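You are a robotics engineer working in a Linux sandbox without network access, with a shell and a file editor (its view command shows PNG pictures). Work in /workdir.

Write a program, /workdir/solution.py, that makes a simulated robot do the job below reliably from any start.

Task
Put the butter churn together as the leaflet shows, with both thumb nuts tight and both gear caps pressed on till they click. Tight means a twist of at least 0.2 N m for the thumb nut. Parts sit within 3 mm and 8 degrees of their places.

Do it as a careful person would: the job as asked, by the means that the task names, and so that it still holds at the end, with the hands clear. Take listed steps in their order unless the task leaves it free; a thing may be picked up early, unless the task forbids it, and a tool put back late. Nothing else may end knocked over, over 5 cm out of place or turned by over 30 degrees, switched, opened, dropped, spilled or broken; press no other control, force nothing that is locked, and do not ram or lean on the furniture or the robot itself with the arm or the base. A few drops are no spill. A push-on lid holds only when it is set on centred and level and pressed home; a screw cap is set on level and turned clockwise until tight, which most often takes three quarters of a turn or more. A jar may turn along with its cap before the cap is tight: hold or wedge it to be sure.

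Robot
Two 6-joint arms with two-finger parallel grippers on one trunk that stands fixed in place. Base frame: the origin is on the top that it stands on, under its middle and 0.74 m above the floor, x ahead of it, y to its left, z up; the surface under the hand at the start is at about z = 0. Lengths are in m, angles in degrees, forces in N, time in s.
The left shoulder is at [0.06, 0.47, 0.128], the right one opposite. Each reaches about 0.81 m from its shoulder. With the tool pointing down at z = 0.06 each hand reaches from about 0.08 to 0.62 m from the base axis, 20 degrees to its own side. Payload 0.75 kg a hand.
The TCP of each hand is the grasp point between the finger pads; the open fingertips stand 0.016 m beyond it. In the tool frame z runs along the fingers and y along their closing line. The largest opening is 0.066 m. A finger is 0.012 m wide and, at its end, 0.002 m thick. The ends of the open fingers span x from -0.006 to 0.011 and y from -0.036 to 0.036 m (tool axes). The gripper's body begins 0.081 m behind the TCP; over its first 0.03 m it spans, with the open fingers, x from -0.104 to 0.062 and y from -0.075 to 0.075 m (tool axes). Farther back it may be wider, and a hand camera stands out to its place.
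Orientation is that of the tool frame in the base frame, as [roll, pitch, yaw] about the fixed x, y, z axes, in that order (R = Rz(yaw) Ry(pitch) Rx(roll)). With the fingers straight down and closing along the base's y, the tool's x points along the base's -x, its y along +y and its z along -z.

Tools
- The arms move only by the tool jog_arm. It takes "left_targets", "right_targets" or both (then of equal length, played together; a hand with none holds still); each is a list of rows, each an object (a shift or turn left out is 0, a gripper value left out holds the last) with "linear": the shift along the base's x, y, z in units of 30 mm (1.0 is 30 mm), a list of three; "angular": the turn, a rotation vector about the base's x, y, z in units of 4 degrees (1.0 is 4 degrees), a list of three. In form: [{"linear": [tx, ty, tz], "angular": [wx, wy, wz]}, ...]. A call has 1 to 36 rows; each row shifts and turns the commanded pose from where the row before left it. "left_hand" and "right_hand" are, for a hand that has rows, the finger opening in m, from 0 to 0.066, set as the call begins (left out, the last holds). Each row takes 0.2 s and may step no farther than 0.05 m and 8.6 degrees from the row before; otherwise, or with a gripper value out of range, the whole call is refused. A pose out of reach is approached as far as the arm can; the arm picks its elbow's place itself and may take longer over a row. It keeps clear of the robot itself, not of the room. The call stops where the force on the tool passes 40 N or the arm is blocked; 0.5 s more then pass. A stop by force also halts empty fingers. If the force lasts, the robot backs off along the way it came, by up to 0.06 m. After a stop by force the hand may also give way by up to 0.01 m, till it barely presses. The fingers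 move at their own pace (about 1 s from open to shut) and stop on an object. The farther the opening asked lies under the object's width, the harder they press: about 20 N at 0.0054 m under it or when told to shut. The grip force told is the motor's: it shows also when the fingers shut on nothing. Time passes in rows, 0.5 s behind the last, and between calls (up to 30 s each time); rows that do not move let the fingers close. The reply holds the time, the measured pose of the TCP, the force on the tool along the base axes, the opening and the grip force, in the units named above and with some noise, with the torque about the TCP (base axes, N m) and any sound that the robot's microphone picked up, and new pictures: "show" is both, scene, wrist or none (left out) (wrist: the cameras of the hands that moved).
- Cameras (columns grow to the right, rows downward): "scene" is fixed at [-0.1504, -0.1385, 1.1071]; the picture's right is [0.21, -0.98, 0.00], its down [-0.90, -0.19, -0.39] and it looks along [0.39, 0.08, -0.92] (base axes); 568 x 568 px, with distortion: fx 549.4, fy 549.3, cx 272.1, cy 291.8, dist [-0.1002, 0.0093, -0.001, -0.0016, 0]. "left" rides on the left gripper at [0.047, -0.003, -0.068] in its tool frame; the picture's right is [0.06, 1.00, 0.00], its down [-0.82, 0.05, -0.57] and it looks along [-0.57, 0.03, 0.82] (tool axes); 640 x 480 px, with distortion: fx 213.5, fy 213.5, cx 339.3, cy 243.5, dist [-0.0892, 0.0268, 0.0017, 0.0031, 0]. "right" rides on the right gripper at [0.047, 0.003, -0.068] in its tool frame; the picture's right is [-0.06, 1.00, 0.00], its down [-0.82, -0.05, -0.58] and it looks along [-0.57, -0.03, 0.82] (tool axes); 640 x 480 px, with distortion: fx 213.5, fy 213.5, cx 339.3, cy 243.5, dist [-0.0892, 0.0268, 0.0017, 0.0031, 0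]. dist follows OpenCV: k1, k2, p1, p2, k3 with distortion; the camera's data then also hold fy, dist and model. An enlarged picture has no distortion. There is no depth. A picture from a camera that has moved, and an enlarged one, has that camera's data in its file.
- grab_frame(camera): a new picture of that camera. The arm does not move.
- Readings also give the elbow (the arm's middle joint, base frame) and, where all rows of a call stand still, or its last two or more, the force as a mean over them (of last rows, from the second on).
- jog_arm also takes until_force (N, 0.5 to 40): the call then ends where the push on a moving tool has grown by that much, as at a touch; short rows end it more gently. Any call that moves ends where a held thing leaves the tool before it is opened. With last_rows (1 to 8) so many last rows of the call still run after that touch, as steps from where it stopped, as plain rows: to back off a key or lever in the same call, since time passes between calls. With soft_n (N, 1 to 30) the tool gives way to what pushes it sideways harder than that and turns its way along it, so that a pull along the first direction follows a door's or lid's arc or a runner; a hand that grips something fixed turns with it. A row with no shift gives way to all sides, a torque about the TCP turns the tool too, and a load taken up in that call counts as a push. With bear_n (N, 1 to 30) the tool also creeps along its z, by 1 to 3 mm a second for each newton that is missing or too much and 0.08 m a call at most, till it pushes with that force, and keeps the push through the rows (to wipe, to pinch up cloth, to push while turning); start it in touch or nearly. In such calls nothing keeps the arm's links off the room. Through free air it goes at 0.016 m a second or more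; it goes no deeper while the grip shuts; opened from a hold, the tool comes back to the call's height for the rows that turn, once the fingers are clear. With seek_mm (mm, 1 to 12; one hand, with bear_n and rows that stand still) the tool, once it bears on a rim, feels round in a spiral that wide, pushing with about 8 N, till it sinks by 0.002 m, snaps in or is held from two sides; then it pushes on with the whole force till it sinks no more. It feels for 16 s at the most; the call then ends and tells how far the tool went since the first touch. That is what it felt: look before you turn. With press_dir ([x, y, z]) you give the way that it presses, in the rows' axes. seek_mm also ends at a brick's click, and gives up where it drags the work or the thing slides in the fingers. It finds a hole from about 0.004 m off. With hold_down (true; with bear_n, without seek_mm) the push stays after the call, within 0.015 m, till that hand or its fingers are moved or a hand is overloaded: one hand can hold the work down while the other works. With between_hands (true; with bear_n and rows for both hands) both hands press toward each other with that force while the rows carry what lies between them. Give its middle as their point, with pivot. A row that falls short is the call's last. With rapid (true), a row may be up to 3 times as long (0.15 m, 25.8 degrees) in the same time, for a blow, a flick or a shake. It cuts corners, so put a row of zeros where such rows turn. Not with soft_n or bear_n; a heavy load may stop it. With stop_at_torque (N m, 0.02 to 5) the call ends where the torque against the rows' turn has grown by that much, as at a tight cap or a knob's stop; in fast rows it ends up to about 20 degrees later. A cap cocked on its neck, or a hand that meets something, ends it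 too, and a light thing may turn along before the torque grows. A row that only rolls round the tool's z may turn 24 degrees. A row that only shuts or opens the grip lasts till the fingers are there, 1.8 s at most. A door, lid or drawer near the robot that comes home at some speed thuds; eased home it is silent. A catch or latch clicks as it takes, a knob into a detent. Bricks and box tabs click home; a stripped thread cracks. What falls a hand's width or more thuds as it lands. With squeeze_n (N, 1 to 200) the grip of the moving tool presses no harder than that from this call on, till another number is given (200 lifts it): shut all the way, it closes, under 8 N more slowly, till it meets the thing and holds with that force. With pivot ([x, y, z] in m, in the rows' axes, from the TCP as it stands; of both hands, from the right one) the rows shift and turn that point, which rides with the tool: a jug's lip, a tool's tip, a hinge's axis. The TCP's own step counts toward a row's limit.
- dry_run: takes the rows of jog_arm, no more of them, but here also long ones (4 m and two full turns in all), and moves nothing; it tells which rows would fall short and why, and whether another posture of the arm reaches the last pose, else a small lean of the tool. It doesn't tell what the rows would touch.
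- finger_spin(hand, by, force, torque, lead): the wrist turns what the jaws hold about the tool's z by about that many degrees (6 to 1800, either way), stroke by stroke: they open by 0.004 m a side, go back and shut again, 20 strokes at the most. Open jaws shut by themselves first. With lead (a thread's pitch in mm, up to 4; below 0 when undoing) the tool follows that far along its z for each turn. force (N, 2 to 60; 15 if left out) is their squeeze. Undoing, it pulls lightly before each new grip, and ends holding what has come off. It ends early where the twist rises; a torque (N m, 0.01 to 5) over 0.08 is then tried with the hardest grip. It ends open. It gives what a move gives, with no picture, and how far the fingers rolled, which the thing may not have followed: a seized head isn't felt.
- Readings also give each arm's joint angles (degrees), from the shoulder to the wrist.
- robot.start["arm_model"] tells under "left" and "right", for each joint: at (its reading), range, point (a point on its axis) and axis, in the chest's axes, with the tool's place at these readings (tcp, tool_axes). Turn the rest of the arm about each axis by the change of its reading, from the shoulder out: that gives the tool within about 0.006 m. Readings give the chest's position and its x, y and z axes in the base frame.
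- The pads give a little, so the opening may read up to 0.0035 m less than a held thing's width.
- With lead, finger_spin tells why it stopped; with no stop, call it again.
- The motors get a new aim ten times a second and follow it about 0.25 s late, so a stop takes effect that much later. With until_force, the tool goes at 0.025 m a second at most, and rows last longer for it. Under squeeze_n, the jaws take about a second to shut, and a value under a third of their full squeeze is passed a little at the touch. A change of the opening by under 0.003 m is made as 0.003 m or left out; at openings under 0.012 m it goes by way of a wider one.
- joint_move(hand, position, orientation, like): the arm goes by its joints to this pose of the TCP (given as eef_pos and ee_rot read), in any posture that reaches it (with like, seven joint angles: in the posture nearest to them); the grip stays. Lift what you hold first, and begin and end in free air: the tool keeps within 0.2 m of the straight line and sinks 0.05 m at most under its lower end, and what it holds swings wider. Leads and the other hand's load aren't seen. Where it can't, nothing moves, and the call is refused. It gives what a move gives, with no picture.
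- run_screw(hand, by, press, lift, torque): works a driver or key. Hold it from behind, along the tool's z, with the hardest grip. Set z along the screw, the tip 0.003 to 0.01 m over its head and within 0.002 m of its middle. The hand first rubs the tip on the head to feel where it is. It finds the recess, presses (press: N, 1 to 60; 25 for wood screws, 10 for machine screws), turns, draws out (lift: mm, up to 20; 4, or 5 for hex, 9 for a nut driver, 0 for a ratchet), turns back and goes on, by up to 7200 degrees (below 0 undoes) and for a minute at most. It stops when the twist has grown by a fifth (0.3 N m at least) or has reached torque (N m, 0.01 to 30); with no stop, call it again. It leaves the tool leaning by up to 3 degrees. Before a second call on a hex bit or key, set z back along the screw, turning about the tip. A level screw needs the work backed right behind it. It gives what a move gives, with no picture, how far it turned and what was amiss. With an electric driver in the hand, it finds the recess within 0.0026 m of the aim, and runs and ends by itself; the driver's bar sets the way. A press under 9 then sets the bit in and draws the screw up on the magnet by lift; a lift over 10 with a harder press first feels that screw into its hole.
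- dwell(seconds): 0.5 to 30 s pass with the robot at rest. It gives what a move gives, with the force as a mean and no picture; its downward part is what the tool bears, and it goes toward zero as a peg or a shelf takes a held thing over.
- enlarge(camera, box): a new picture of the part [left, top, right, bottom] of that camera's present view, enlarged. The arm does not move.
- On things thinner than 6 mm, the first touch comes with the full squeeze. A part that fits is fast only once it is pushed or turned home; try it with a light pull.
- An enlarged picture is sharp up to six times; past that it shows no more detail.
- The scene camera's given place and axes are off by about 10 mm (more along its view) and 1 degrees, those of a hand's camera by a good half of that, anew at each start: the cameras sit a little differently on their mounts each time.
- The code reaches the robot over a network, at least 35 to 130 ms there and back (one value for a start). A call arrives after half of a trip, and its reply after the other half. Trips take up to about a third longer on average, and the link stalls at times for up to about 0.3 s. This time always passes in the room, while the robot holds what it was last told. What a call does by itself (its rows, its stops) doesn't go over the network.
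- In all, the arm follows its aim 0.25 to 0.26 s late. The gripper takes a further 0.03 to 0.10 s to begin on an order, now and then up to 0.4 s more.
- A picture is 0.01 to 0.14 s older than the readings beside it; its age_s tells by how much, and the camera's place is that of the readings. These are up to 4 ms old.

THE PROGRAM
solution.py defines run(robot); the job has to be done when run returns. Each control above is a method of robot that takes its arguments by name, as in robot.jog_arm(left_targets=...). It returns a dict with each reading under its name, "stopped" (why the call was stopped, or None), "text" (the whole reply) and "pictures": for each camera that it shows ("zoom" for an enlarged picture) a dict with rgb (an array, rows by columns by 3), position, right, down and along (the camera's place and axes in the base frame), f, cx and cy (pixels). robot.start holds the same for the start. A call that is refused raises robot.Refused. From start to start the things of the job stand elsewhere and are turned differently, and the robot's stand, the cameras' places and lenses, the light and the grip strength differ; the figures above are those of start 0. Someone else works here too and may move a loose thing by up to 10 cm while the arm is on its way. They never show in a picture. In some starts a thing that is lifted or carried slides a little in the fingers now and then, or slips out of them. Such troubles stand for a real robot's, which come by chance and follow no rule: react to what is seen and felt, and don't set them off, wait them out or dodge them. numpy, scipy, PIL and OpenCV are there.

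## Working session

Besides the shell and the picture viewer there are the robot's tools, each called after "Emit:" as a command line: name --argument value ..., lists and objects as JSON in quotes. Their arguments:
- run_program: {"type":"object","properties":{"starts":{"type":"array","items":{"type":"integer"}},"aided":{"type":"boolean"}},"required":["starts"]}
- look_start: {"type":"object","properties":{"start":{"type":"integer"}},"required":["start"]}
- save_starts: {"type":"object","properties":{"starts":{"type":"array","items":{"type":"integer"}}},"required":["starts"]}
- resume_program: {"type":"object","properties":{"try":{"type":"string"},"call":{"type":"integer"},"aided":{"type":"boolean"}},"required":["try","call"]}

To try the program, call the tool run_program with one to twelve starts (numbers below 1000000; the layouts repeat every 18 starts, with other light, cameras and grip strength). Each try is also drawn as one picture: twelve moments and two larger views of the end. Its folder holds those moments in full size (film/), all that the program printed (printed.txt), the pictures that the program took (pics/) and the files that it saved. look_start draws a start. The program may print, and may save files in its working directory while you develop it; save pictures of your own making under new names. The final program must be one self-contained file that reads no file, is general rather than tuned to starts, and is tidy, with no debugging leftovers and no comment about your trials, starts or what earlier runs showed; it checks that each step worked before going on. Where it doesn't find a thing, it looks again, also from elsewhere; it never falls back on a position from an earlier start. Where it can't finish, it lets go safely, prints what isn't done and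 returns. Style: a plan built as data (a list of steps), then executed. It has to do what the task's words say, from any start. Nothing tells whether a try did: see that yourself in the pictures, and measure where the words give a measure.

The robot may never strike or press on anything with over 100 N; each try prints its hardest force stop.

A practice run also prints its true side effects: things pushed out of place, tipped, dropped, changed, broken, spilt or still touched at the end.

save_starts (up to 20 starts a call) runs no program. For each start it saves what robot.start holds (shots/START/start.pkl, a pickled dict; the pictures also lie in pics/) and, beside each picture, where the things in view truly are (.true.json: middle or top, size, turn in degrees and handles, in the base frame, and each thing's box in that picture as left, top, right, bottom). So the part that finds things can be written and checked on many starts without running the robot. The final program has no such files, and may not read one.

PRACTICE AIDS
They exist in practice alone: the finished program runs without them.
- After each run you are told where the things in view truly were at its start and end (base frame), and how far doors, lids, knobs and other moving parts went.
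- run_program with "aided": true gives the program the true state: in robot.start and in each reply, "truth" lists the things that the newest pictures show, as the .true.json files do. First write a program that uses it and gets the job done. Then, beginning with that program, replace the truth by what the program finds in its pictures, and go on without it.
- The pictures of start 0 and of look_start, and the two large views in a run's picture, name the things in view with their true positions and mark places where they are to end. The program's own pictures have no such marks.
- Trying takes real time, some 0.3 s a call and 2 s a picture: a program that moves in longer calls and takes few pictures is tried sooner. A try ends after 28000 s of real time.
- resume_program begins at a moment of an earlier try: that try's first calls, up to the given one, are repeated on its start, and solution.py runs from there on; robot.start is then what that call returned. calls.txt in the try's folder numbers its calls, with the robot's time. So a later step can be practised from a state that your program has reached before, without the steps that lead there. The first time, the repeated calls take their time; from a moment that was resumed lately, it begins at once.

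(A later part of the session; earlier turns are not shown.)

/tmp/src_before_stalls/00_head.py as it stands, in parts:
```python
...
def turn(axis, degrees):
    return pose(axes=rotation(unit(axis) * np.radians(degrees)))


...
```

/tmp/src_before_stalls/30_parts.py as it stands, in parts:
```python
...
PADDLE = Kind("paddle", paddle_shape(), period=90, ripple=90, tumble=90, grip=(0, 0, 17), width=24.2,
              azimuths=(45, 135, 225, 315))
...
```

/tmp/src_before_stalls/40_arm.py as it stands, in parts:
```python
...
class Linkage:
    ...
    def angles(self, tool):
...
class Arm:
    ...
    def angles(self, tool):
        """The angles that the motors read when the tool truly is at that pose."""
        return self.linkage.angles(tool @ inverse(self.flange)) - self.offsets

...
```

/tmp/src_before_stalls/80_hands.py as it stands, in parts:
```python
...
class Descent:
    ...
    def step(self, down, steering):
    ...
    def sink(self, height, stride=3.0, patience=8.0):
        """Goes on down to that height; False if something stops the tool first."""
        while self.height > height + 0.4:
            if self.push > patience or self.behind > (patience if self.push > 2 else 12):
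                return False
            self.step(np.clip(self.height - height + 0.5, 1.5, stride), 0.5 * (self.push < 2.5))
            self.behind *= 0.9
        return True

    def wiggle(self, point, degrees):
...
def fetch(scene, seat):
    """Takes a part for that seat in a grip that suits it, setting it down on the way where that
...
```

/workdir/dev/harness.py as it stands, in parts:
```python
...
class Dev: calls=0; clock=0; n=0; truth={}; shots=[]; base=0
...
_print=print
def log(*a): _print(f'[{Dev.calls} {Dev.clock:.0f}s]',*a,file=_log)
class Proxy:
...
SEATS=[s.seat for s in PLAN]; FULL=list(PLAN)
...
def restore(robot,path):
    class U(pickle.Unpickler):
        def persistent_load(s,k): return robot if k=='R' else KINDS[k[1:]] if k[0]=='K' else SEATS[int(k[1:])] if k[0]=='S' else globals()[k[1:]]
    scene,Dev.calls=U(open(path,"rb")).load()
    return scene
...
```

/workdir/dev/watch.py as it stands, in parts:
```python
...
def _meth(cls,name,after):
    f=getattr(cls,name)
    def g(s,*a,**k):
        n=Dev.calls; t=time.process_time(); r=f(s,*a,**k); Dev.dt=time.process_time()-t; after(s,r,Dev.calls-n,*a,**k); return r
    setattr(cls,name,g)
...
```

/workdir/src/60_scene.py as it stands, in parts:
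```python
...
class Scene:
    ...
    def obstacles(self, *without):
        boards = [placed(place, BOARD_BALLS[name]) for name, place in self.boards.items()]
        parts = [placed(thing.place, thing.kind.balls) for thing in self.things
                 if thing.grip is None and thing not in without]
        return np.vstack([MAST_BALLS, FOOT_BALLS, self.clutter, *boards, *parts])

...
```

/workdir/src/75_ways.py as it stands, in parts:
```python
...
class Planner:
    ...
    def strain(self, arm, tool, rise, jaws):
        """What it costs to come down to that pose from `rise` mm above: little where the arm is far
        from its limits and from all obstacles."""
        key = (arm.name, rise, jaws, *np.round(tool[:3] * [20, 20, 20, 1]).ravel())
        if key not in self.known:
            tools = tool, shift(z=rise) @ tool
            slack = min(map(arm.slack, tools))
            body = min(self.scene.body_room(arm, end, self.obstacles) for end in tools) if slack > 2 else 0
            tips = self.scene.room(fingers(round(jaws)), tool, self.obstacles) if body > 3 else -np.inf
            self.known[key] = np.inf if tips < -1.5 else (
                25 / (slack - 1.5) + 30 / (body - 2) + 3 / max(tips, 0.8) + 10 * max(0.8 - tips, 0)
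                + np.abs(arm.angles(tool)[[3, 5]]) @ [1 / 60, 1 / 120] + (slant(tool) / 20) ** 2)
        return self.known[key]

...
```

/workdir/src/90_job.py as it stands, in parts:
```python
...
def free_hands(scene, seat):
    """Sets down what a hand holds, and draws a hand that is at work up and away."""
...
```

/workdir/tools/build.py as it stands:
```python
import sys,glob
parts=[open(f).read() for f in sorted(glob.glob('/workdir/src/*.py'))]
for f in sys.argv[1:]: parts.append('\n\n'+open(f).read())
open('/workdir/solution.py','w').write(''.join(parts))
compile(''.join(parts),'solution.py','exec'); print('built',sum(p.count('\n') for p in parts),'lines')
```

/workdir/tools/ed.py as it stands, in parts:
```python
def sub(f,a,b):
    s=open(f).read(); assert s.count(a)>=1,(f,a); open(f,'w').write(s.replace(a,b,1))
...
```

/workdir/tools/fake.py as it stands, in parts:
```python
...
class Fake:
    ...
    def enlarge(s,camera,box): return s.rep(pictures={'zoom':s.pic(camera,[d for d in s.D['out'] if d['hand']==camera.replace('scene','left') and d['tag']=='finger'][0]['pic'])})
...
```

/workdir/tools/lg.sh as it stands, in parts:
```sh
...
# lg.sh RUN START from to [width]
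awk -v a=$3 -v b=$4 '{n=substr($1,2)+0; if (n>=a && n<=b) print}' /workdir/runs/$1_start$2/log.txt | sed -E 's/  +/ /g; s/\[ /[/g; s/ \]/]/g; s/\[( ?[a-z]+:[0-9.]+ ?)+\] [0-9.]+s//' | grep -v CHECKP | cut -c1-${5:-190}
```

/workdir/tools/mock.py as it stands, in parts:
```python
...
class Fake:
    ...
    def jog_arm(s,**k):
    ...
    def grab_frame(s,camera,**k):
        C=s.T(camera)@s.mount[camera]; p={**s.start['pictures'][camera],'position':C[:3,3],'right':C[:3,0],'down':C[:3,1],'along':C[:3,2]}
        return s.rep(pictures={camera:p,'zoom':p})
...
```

```bash
cd /workdir && ls dev; cat dev/res*.py 2>/dev/null | head -40; grep CHECKP runs/036_start80/log.txt; grep -h 'approach' runs/03[2-6]*/log.txt | sed -E 's/.* in ([0-9]+):.*/\1/' | sort -n | uniq -c | tr '\n' ';'; echo; grep -c 'met something beside' runs/0[23]*/printed.txt | grep -v ':0'
```

```text
base0.py
common.py
e1.py
e10.py
e2.py
e3.py
e4.py
e5.py
e6.py
e7.py
e8.py
e9.py
full.py
harness.py
lidonly.py
paddles.py
parts.py
short.py
survey.py
watch.py
[94 135s] CHECKPOINT 0 call 94
[304 406s] CHECKPOINT 1 call 304
[427 551s] CHECKPOINT 2 call 427
[589 741s] CHECKPOINT 3 call 589
      1 [1042 1281s]   >> jog_arm None right hand out of reach, approached as far as the arm can: row 13 (row 13: the arm would meet the robot's body; short by 0.02 m and 0.0 degrees);      1 [1053 1288s]   >> jog_arm None right hand out of reach, approached as far as the arm can: row 5 (row 5: the arm would meet the robot's body; short by 0.016 m and 0.0 degrees);      1 [1156 1354s]   >> jog_arm None right hand out of reach, approached as far as the arm can: row 8 (row 8: the arm is stretched; short by 0.005 m and 0.0 degrees);      1 [1156 1419s]   >> jog_arm None right hand out of reach, approached as far as the arm can: row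 30 (row 30: joint 5 at its end (1 is at the shoulder); short by 0.01 m and 7.0 degrees);      1 [1188 1566s]   >> jog_arm None right hand out of reach, approached as far as the arm can: row 5 (row 5: the arm is stretched; short by 0.012 m and 0.0 degrees);      1 [1273 1621s]   >> jog_arm None right hand out of reach, approached as far as the arm can: row 6 (row 6: joint 5 at its end (1 is at the shoulder); short by 0.014 m and 6.0 degrees);      1 [1274 1621s]   >> jog_arm None right hand out of reach, approached as far as the arm can: row 1 (row 1: joint 5 at its end (1 is at the shoulder); short by 0.025 m and 5.0 degrees);      1 [1275 1622s]   >> jog_arm None right hand out of reach, approached as far as the arm can: row 1 (row 1: joint 5 at its end (1 is at the shoulder); short by 0.025 m and 5.0 degrees);      1 [1276 1623s]   >> jog_arm None right hand out of reach, approached as far as the arm can: row 1 (row 1: joint 5 at its end (1 is at the shoulder); short by 0.005 m and 0.0 degrees);      1 [157 201s]   >> jog_arm None left hand out of reach, approached as far as the arm can: row 12 (row 12: the arm is stretched; short by 0.008 m and 0.0 degrees);      1 [165 212s]   >> jog_arm None left hand out of reach, approached as far as the arm can: row 12 (row 12: the arm is stretched; short by 0.006 m and 0.0 degrees);      1 [166 206s]   >> jog_arm None left hand out of reach, approached as far as the arm can: row 12 (row 12: the arm is stretched; short by 0.005 m and 0.0 degrees);      1 [167 223s]   >> jog_arm None left hand out of reach, approached as far as the arm can: row 12 (row 12: the arm is stretched; short by 0.004 m and 0.0 degrees);      1 [187 228s]   >> jog_arm None left hand out of reach, approached as far as the arm can: row 11 (row 11: the arm is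 stretched; short by 0.005 m and 0.0 degrees);      1 [194 235s]   >> jog_arm None left hand out of reach, approached as far as the arm can: row 13 (row 13: the arm is stretched; short by 0.012 m and 0.0 degrees);      1 [194 240s]   >> jog_arm None left hand out of reach, approached as far as the arm can: row 11 (row 11: the arm is stretched; short by 0.008 m and 0.0 degrees);      1 [219 319s]   >> jog_arm None left hand out of reach, approached as far as the arm can: row 10 (row 10: the arm is stretched; short by 0.008 m and 0.0 degrees);      1 [237 337s]   >> jog_arm None left hand out of reach, approached as far as the arm can: row 13 (row 13: the arm is stretched; short by 0.011 m and 0.0 degrees);      1 [313 380s]   >> jog_arm None left hand out of reach, approached as far as the arm can: row 11 (row 11: the arm is stretched; short by 0.006 m and 0.0 degrees);      1 [318 376s]   >> jog_arm None left hand out of reach, approached as far as the arm can: row 11 (row 11: the arm is stretched; short by 0.008 m and 0.0 degrees);      1 [338 389s]   >> jog_arm None left hand out of reach, approached as far as the arm can: row 10 (row 10: the arm is stretched; short by 0.004 m and 0.0 degrees);      1 [346 390s]   >> jog_arm None left hand out of reach, approached as far as the arm can: row 10 (row 10: the arm is stretched; short by 0.009 m and 0.0 degrees);      1 [384 437s]   >> jog_arm None right hand out of reach, approached as far as the arm can: row 2 (row 2: joint 5 at its end (1 is at the shoulder); short by 0.003 m and 1.0 degrees);      1 [424 598s]   >> jog_arm None right hand out of reach, approached as far as the arm can: row 5 (row 5: the arm is stretched; short by 0.01 m and 0.0 degrees);      1 [478 823s]   >> jog_arm None left hand out of reach, approached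 as far as the arm can: row 12 (row 12: the arm is stretched; short by 0.006 m and 0.0 degrees);      1 [84 133s]   >> jog_arm None left hand out of reach, approached as far as the arm can: row 9 (row 9: the arm is stretched; short by 0.003 m and 0.0 degrees);      1 1;      2 2;     19 3;    117 4;    237 5;    230 6;    127 7;     68 8;     37 9;     26 10;     19 11;     17 12;     15 13;     18 14;     24 15;     13 16;     24 17;      7 18;      5 19;      6 20;      7 21;     10 22;      9 23;      5 24;      3 25;      5 26;      3 27;      3 28;      2 29;      3 30;      4 31;      1 34;      1 39;
runs/020_start0/printed.txt:1
runs/025_start7/printed.txt:1
runs/030_start19/printed.txt:7
runs/034_start50/printed.txt:1
runs/035_start61/printed.txt:1
runs/036_start80/printed.txt:2
```

```bash
cd /workdir && cat > dev/resume.py <<'EOF'
def run(robot):
    import traceback
    robot=Proxy(robot); Dev.verbose=1
    scene=restore(robot,'/workdir/runs/036_start80/state_1.pkl')
    for a in scene.arms: a.robot=robot
    try:
        for _ in range(2):
            try: fetch(scene,SEATS[2]); break
            except Setback as e: log('SETBACK',e); free_hands(scene,SEATS[2])
    except Exception: log(traceback.format_exc())
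def _q(s,r,n,d,*a): log('        q',s.arm.linkage.angles(s.arm.reading).round(2),'T',Dev.last[s.arm.name+'_wrist_torque'])
_meth(Descent,'step',_q)
EOF
python3 tools/build.py dev/harness.py dev/watch.py dev/resume.py
```

```text
built 2637 lines
```

Emit:
resume_program --try "036_start80" --call 304 --aided true

```text
start 80: the program ran to its end; ended at 436 s after 18 calls; force stops 0; side effects: churn spacer is still touched; picture: runs/037_start80/film.png
truly, at the start (base frame, m): churn stand middle [0.318, -0.04, 0.072], turned -90.0 degrees; dasher shaft middle [0.399, 0.33, 0.081], turned -92.0 degrees; churn paddle middle [0.263, 0.314, 0.023], turned -92.0 degrees; churn paddle middle [0.258, 0.188, 0.023], turned -92.0 degrees; paddle spacer middle [0.205, 0.07, 0.007], turned 173.0 degrees; churn lid middle [0.445, -0.347, 0.031], turned 178.0 degrees; shaft bushing middle [0.185, 0.18, 0.008], turned 7.0 degrees; small gear middle [0.085, -0.289, 0.006], turned -67.0 degrees; crank wheel middle [0.193, -0.22, 0.031], turned 154.0 degrees; gear cap middle [0.451, 0.192, 0.007], turned 149.0 degrees; thumb nut middle [0.363, -0.167, 0.007], turned 97.0 degrees; gear cap middle [0.419, 0.04, 0.007], turned 156.0 degrees; thumb nut middle [0.18, -0.118, 0.007], turned -13.0 degrees; dasher board middle [0.321, 0.248, 0.018], turned -92.0 degrees; churn leaflet middle [0.608, -0.011, 0.133], turned -91.0 degrees; lid board middle [0.358, -0.315, 0.006], turned -90.0 degrees
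truly, at the end (base frame, m): churn stand middle [0.318, -0.04, 0.072], turned -90.0 degrees; dasher shaft middle [0.318, -0.04, 0.091], turned -178.0 degrees; churn paddle middle [0.318, -0.04, 0.061], turned -89.0 degrees; churn paddle middle [0.344, 0.228, 0.023], turned -96.0 degrees; paddle spacer middle [0.204, 0.064, 0.01], turned 174.0 degrees; churn lid middle [0.445, -0.347, 0.031], turned 178.0 degrees; shaft bushing middle [0.185, 0.18, 0.008], turned 7.0 degrees; small gear middle [0.085, -0.289, 0.006], turned -67.0 degrees; crank wheel middle [0.193, -0.22, 0.031], turned 154.0 degrees; gear cap middle [0.451, 0.192, 0.007], turned 149.0 degrees; thumb nut middle [0.363, -0.167, 0.007], turned 97.0 degrees; gear cap middle [0.419, 0.04, 0.007], turned 156.0 degrees; thumb nut middle [0.18, -0.118, 0.007], turned -13.0 degrees; dasher board middle [0.319, 0.249, 0.018], turned -92.0 degrees; napkin middle [0.383, 0.61, 0.022], its own corners [[0.382, 0.504, 0.001], [0.323, 0.572, 0.001], [0.45, 0.689, 0.001], [0.407, 0.615, 0.043]], 23% lying open; churn leaflet middle [0.608, -0.011, 0.133], turned -91.0 degrees
```

```bash
cd /workdir && cut -c1-170 runs/037_start80/log.txt | sed -E 's/  +/ /g'; grep -h 'approach\|sink' runs/036_start80/log.txt | tail -3 >/dev/null
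```

```text
[304 406s] WAY spacer [205. 74. 9.] right cost 13.7 jaws 40 pick az 48 slant 11 slack 18 | end az 61 slant 10 slack 23 at [316. -32. 95.] 3.5s
[309 418s] loose spacer s=0.63 n=231 d= [-1.2 3.2 -1.2 -1.2 -0. -3.7] mid [203.4 76.9 6. ] yaw -1 tilt 0 TRUE [205. 70. 7.] foot 0 yaw 173 tilt 0 [acer:0.63] 1
[309 418s] WAY spacer [203. 77. 6.] right cost 14.0 jaws 40 pick az 105 slant 10 slack 16 | end az 61 slant 10 slack 23 at [316. -32. 95.] 3.1s
[311 427s] 5.7 off [-1.3 0.7 26.2] F [0.8 2.4 1.3] rot [-0.1 0.6 -0.3] open 40.0 behind 0.0
[311 427s] q [ 75.72 -36.52 50.04 -1.72 68.09 -33.04] T [-0.03, -0.03, -0.02]
[312 427s] 7.4 off [-0.1 1.1 20.9] F [-0.7 1.3 1.4] rot [ 0.4 0.3 -0.1] open 40.0 behind 2.2
[312 427s] q [ 75.68 -36.42 50.94 -1.85 66.61 -33.36] T [-0.03, 0.02, -0.03]
[313 428s] 3.9 off [-0.2 0.4 17. ] F [0. 0.4 1. ] rot [ 0.2 0.2 -0.1] open 40.0 behind 2.1
[313 428s] q [ 75.69 -36.28 51.44 -1.92 66.05 -33.31] T [-0.07, 0.05, -0.02]
[314 429s] 1.3 off [-0.2 -0.4 16. ] F [-0.1 0.2 1. ] rot [ 0.1 0.2 -0.1] open 40.0 behind 2.4
[314 429s] q [ 75.7 -36.27 51.61 -2.03 66.04 -33.37] T [-0.01, 0.01, -0.01]
[315 430s] approach 15.1 in 5: off [-0.1 -0.5 15.7] F [0.1 1.3 1.3] rot [ 0.1 0.2 -0.2] open 40.0
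[316 430s] 6.0 off [ 0.1 -0.4 8.9] F [-0.3 0.2 0.4] rot [ 0. 0.1 -0.2] open 40.0 behind 0.0
[316 430s] q [ 75.69 -35.81 52.15 -2.04 65.03 -33.34] T [0.01, 0.01, -0.03]
[317 431s] 6.0 off [ 2. -0.7 2.8] F [-0.6 0.2 0.5] rot [-0.2 -0.3 -0.1] open 40.0 behind 0.0
[317 431s] q [ 75.67 -35.23 52.25 -2.54 64.52 -33.38] T [0.0, 0.01, -0.01]
[318 432s] 3.5 off [ 2.4 -0.5 -0.5] F [0.8 0.9 0. ] rot [-0.2 -0.4 -0.1] open 40.0 behind 0.2
[318 432s] q [ 75.67 -34.96 52.4 -2.64 64.05 -33.31] T [-0.05, -0.02, 0.01]
[318 432s] sink -0.2 True in 3: off [ 2.4 -0.5 -0.5] F [0.8 0.9 0. ] rot [-0.2 -0.4 -0.1] open 40.0 behind 0.2
[321 434s] load spacer s=0.59 n=99 d= [ 1.6 0.5 0.2 0.1 0.2 -0. ] mid [206. 77.4 6.5] yaw 0 tilt 0 open 22.0 grip 33.3 TRUE [207. 71. 7.] foot 0 yaw 174 tilt
```

```bash
cd /workdir && cat > dev/resume.py <<'EOF'
def run(robot):
    def show(r): _print({k:r[k] for k in r if k.startswith('right_') and 'elbow' not in k})
    show(robot.start)
    for i in range(3):
        r=robot.jog_arm(right_targets=[{"linear":[0,0,-0.2],"angular":[0,0,0]}]); show(r)
    _print(r['text'][-400:])
    r=robot.dwell(seconds=2); show(r)
    robot.grab_frame(camera='right'); robot.enlarge(camera='scene',box=[60,240,260,440])
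EOF
python3 tools/build.py dev/harness.py dev/watch.py dev/resume.py
```

```text
built 2633 lines
```

Emit:
resume_program --try "036_start80" --call 322 --aided true

```text
start 80: the program ran to its end; ended at 440 s after 6 calls; force stops 0; side effects: none; picture: runs/038_start80/film.png
truly, at the start (base frame, m): churn stand middle [0.318, -0.04, 0.072], turned -90.0 degrees; dasher shaft middle [0.399, 0.33, 0.081], turned -92.0 degrees; churn paddle middle [0.263, 0.314, 0.023], turned -92.0 degrees; churn paddle middle [0.258, 0.188, 0.023], turned -92.0 degrees; paddle spacer middle [0.205, 0.07, 0.007], turned 173.0 degrees; churn lid middle [0.445, -0.347, 0.031], turned 178.0 degrees; shaft bushing middle [0.185, 0.18, 0.008], turned 7.0 degrees; small gear middle [0.085, -0.289, 0.006], turned -67.0 degrees; crank wheel middle [0.193, -0.22, 0.031], turned 154.0 degrees; gear cap middle [0.451, 0.192, 0.007], turned 149.0 degrees; thumb nut middle [0.363, -0.167, 0.007], turned 97.0 degrees; gear cap middle [0.419, 0.04, 0.007], turned 156.0 degrees; thumb nut middle [0.18, -0.118, 0.007], turned -13.0 degrees; dasher board middle [0.321, 0.248, 0.018], turned -92.0 degrees; churn leaflet middle [0.608, -0.011, 0.133], turned -91.0 degrees; lid board middle [0.358, -0.315, 0.006], turned -90.0 degrees
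truly, at the end (base frame, m): churn stand middle [0.318, -0.04, 0.072], turned -90.0 degrees; dasher shaft middle [0.318, -0.04, 0.091], turned -178.0 degrees; churn paddle middle [0.318, -0.04, 0.061], turned -89.0 degrees; churn paddle middle [0.344, 0.228, 0.023], turned -96.0 degrees; paddle spacer middle [0.205, 0.07, 0.007], turned 173.0 degrees; churn lid middle [0.445, -0.347, 0.031], turned 178.0 degrees; shaft bushing middle [0.185, 0.18, 0.008], turned 7.0 degrees; small gear middle [0.085, -0.289, 0.006], turned -67.0 degrees; gear cap middle [0.451, 0.192, 0.007], turned 149.0 degrees; thumb nut middle [0.363, -0.167, 0.007], turned 97.0 degrees; gear cap middle [0.419, 0.04, 0.007], turned 156.0 degrees; thumb nut middle [0.18, -0.118, 0.007], turned -13.0 degrees; dasher board middle [0.319, 0.249, 0.018], turned -92.0 degrees; napkin middle [0.383, 0.61, 0.022], its own corners [[0.382, 0.504, 0.001], [0.323, 0.572, 0.001], [0.45, 0.689, 0.001], [0.407, 0.615, 0.043]], 23% lying open; churn leaflet middle [0.608, -0.011, 0.133], turned -91.0 degrees; lid board middle [0.358, -0.315, 0.006], turned -90.0 degrees
{'right_eef_pos': [0.2069, 0.0766, 0.0308], 'right_ee_rot': [-173.6, 6.1, -70.2], 'right_wrist_force': [-1.1, -2.5, -0.2], 'right_wrist_torque': [0.02, 0.03, 0.0], 'right_opening': 0.04, 'right_grip_force': 0.1, 'right_joint angles': [75.6, 42.6, 0.0, 62.9, -2.1, 65.9, -33.1]}
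{'right_eef_pos': [0.2077, 0.079, 0.0314], 'right_ee_rot': [-173.2, 6.7, -70.1], 'right_wrist_force': [0.0, 0.9, 0.8], 'right_wrist_torque': [-0.06, 0.05, 0.0], 'right_opening': 0.04, 'right_grip_force': 0.0, 'right_joint angles': [75.6, 42.6, 0.0, 62.8, -2.1, 65.2, -33.1]}
{'right_eef_pos': [0.2078, 0.0802, 0.03], 'right_ee_rot': [-172.9, 7.1, -70.1], 'right_wrist_force': [0.3, 1.1, 1.0], 'right_wrist_torque': [-0.01, 0.01, -0.07], 'right_opening': 0.04, 'right_grip_force': 0.1, 'right_joint angles': [75.6, 42.6, 0.0, 63.2, -2.1, 64.4, -33.1]}
{'right_eef_pos': [0.2077, 0.0807, 0.026], 'right_ee_rot': [-172.8, 7.4, -70.0], 'right_wrist_force': [-0.4, 0.5, 0.7], 'right_wrist_torque': [-0.05, 0.03, 0.0], 'right_opening': 0.04, 'right_grip_force': 0.0, 'right_joint angles': [75.6, 42.7, 0.0, 63.8, -2.1, 63.4, -33.1]}
 7.4, -70.0]
right_wrist_force: [-0.4, 0.5, 0.7]
right_wrist_torque: [-0.05, 0.03, 0.0]
right_opening: 0.04
right_grip_force: 0.0
right_joint angles: [75.6, 42.7, 0.0, 63.8, -2.1, 63.4, -33.1]
right_elbow: [0.121, -0.2299, 0.3081]
right joints allow a turn about the tool's z of: [200.0, -140.0]
chest position: [-0.0002, 0.0001, 0.128]
chest axes: [[1.0, 0.0, 0.0], [0.0, 1.0, 0.0], [0.0, 0.0, 1.0]]
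{'right_eef_pos': [0.2075, 0.0804, 0.0253], 'right_ee_rot': [-172.8, 7.3, -70.0], 'right_wrist_force': [-0.8, -0.8, 1.1], 'right_mean force': [-0.01, 0.41, 1.09], 'right_wrist_torque': [-0.04, 0.0, 0.0], 'right_opening': 0.04, 'right_grip_force': 0.1, 'right_joint angles': [75.6, 42.8, 0.0, 63.9, -2.1, 63.3, -33.2]}
```

```bash
cd /workdir && python3 - <<'EOF'
exec(open('/workdir/tools/ed.py').read())
sub('src/80_hands.py',"""        while self.height > height + 0.4:
            if self.push > patience or self.behind > (patience if self.push > 2 else 12):
                return False
            self.step(np.clip(self.height - height + 0.5, 1.5, stride), 0.5 * (self.push < 2.5))
            self.behind *= 0.9
        return True
""","""        for _ in range(100):
            if self.height < height + 0.4:
                return True
            if self.push > patience or self.behind > (patience if self.push > 2 else 17):
                break
            self.step(np.clip(self.height - height + 0.5, 1.5, stride), 0.5 * (self.push < 2.5))
            self.behind *= 0.9
        return False
""")
sub('src/75_ways.py',"""            slack = min(map(arm.slack, tools))
""","""            sways = (-5, 5) if self.kind is PADDLE else (0,)
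            slack = min(arm.slack(end @ turn(Y, sway)) for end, sway in product(tools, sways))
""")
sub('src/75_ways.py',"""        from its limits and from all obstacles.\"\"\"""","""        from its limits and from all obstacles. A paddle may sway in the fingers, which needs reach.\"\"\"""")
EOF
grep -n '.\{121,\}' src/*.py; (python3 tools/plans.py 0 1 2 3 4 5 6 7 8 > /tmp/p1.txt 2>&1 & python3 tools/plans.py 9 10 11 12 13 14 15 16 17 > /tmp/p2.txt 2>&1; wait); cat /tmp/p1.txt /tmp/p2.txt > /tmp/plans_new.txt;  grep 'layout\|paddle' /tmp/plans_new.txt | sed -E 's/  +/ /g; s/\[0 0s\] WAY paddle//; s/jaws.*\| end//; s/at \[.*//' | tr '\n' ' ' | sed 's/layout/\nlayout/g'
```

```text
layout 0 [270. 2.]  [228. 348. 23.] left cost 13.7  az -36 slant 10 slack 23   [243. 194. 23.] left cost 10.2  az -36 slant 10 slack 21  
layout 1 [325. -51.]  [278. 298. 23.] FERRY left cost 6.1  az -75 slant 0 slack 31   [165. 37. 11.] right cost 12.1  az 49 slant 10 slack 26   [205. 177. 11.] FERRY left cost 7.1  az -75 slant 0 slack 31   [165. 37. 11.] right cost 9.5  az 49 slant 10 slack 25  
layout 2 [325. -52.]  [255. 298. 23.] FERRY left cost 6.1  az -90 slant 0 slack 32   [150. 45. 11.] right cost 11.3  az 55 slant 10 slack 26   [223. 167. 23.] FERRY left cost 5.7  az -90 slant 0 slack 32   [150. 45. 11.] right cost 8.8  az 55 slant 10 slack 25  
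layout 3 [332. -2.]  [271. 351. 23.] left cost 22.2  az 131 slant 10 slack 7   [197. 210. 11.] left cost 19.6  az 131 slant 10 slack 7  
layout 4 [ 318. -140.]  [269. 199. 23.] FERRY left cost 10.1  az -75 slant 14 slack 17   [ 165. -100. 11.] right cost 10.8  az 45 slant 0 slack 32   [170. 56. 11.] right cost 8.5  az 45 slant 10 slack 35  
layout 5 [295. 0.]  [222. 325. 23.] left cost 14.6  az -45 slant 10 slack 21   [212. 164. 23.] left cost 11.0  az -45 slant 10 slack 20  
layout 6 [324. -6.]  [278. 348. 23.] left cost 21.8  az 131 slant 10 slack 8   [301. 188. 23.] left cost 18.4  az 131 slant 10 slack 8  
layout 7 [ 313. -148.]  [278. 198. 23.] FERRY left cost 5.7  az -90 slant 0 slack 31   [150. 35. 11.] right cost 10.4  az 44 slant 10 slack 37   [338. 41. 23.] right cost 15.1  az 44 slant 10 slack 36  
layout 8 [318. -40.]  [263. 314. 23.] FERRY left cost 6.8  az -90 slant 0 slack 26   [150. 0. 11.] right cost 11.5  az 45 slant 10 slack 25   [258. 188. 23.] FERRY left cost 6.6  az -90 slant 0 slack 26   [150. 0. 11.] right cost 9.0  az 45 slant 10 slack 24  
layout 9 [318. -40.]  [278. 298. 23.] FERRY left cost 6.3  az -90 slant 0 slack 30   [150. 30. 11.] right cost 11.7  az 45 slant 10 slack 25   [291. 147. 23.] FERRY left cost 7.0  az -90 slant 0 slack 26   [150. 0. 11.] right cost 9.0  az 45 slant 10 slack 24  
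layout 10 [313. -45.]  [278. 299. 23.] FERRY left cost 7.0  az -90 slant 0 slack 23   [150. -15. 11.] right cost 11.5  az 43 slant 10 slack 26   [231. 168. 23.] FERRY left cost 6.8  az -90 slant 0 slack 23   [150. -15. 11.] right cost 9.0  az 43 slant 10 slack 25  
layout 11 [315. -40.]  [278. 298. 23.] FERRY left cost 6.5  az -120 slant 0 slack 33   [135. 45. 11.] right cost 12.6  az 43 slant 10 slack 25   [278. 172. 23.] FERRY left cost 6.3  az -120 slant 0 slack 33   [135. 45. 11.] right cost 10.0  az 43 slant 10 slack 24  
layout 12 [268. 10.]  [215. 338. 23.] left cost 13.2  az -45 slant 10 slack 24   [308. 204. 23.] left cost 9.2  az -45 slant 10 slack 23  
layout 13 [290. 3.]  [226. 344. 23.] left cost 14.0  az -45 slant 10 slack 22   [213. 218. 23.] left cost 10.4  az -45 slant 10 slack 20  
layout 14 [ 318. -240.]  [260. 86. 11.] right cost 22.8  az 45 slant 10 slack 36   [210. -48. 11.] right cost 6.8  az 45 slant 0 slack 36  
layout 15 [274. -56.]  [222. 285. 23.] FERRY left cost 7.5  az -120 slant 0 slack 31   [135. 30. 11.] right cost 11.9  az 50 slant 0 slack 25   [ 97. 145. 11.] FERRY left cost 7.4  az -120 slant 0 slack 31   [135. 30. 11.] right cost 9.2  az 50 slant 0 slack 24  
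layout 16 [303. -47.]  [267. 307. 23.] FERRY left cost 6.7  az -120 slant 0 slack 33   [135. 45. 11.] right cost 12.1  az 58 slant 10 slack 27   [187. 162. 11.] FERRY left cost 6.7  az -120 slant 0 slack 33   [135. 45. 11.] right cost 9.5  az 58 slant 10 slack 26  
layout 17 [278. 0.]  [228. 348. 23.] left cost 14.1  az -36 slant 10 slack 22   [113. 231. 11.] left cost 11.1  az -36 slant 10 slack 20  
```

```bash
cd /workdir && python3 - <<'EOF'
exec(open('/workdir/tools/ed.py').read())
sub('src/75_ways.py',"""            sways = (-5, 5) if self.kind is PADDLE else (0,)
            slack = min(arm.slack(end @ turn(Y, sway)) for end, sway in product(tools, sways))
""","""            spare = self.kind is not PADDLE or all(arm.slack(tools[1] @ turn(Y, sway)) > 0 for sway in (-5, 5))
            slack = spare * min(map(arm.slack, tools))
""")
EOF
grep -n '.\{121,\}' src/*.py; (python3 tools/plans.py 0 1 2 3 4 5 6 7 8 > /tmp/p1.txt 2>&1 & python3 tools/plans.py 9 10 11 12 13 14 15 16 17 > /tmp/p2.txt 2>&1; wait); cat /tmp/p1.txt /tmp/p2.txt > /tmp/plans_new.txt;  grep 'layout\|paddle' /tmp/plans_new.txt | sed -E 's/  +/ /g; s/\[0 0s\] WAY paddle//; s/jaws.*\| end//; s/at \[.*//' | tr '\n' ' ' | sed 's/layout/\nlayout/g' | grep -E 'layout (3|4|6|7|14) '; diff <(grep -v paddle /tmp/plans_old.txt | sed -E 's/ [0-9.]+s$//') <(grep -v paddle /tmp/plans_new.txt| sed -E 's/ [0-9.]+s$//') | grep -c '^>'
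```

```text
layout 3 [332. -2.]  [271. 351. 23.] left cost 13.7  az -49 slant 10 slack 18   [197. 210. 11.] left cost 12.5  az -49 slant 10 slack 16  
layout 4 [ 318. -140.]  [269. 199. 23.] FERRY left cost 8.7  az -60 slant 10 slack 13   [ 165. -100. 11.] right cost 10.3  az 45 slant 0 slack 32   [170. 56. 11.] right cost 8.1  az 45 slant 10 slack 35  
layout 6 [324. -6.]  [278. 348. 23.] left cost 13.6  az -49 slant 10 slack 18   [301. 188. 23.] left cost 10.9  az -49 slant 10 slack 16  
layout 7 [ 313. -148.]  [278. 198. 23.] FERRY left cost 5.6  az -90 slant 0 slack 31   [150. 35. 11.] right cost 10.1  az 44 slant 0 slack 33   [338. 41. 23.] right cost 9.8  az 44 slant 10 slack 36  
layout 14 [ 318. -240.]  [260. 86. 11.] right cost 13.3  az 45 slant 10 slack 32   [210. -48. 11.] right cost 6.6  az 45 slant 0 slack 36  
0
```

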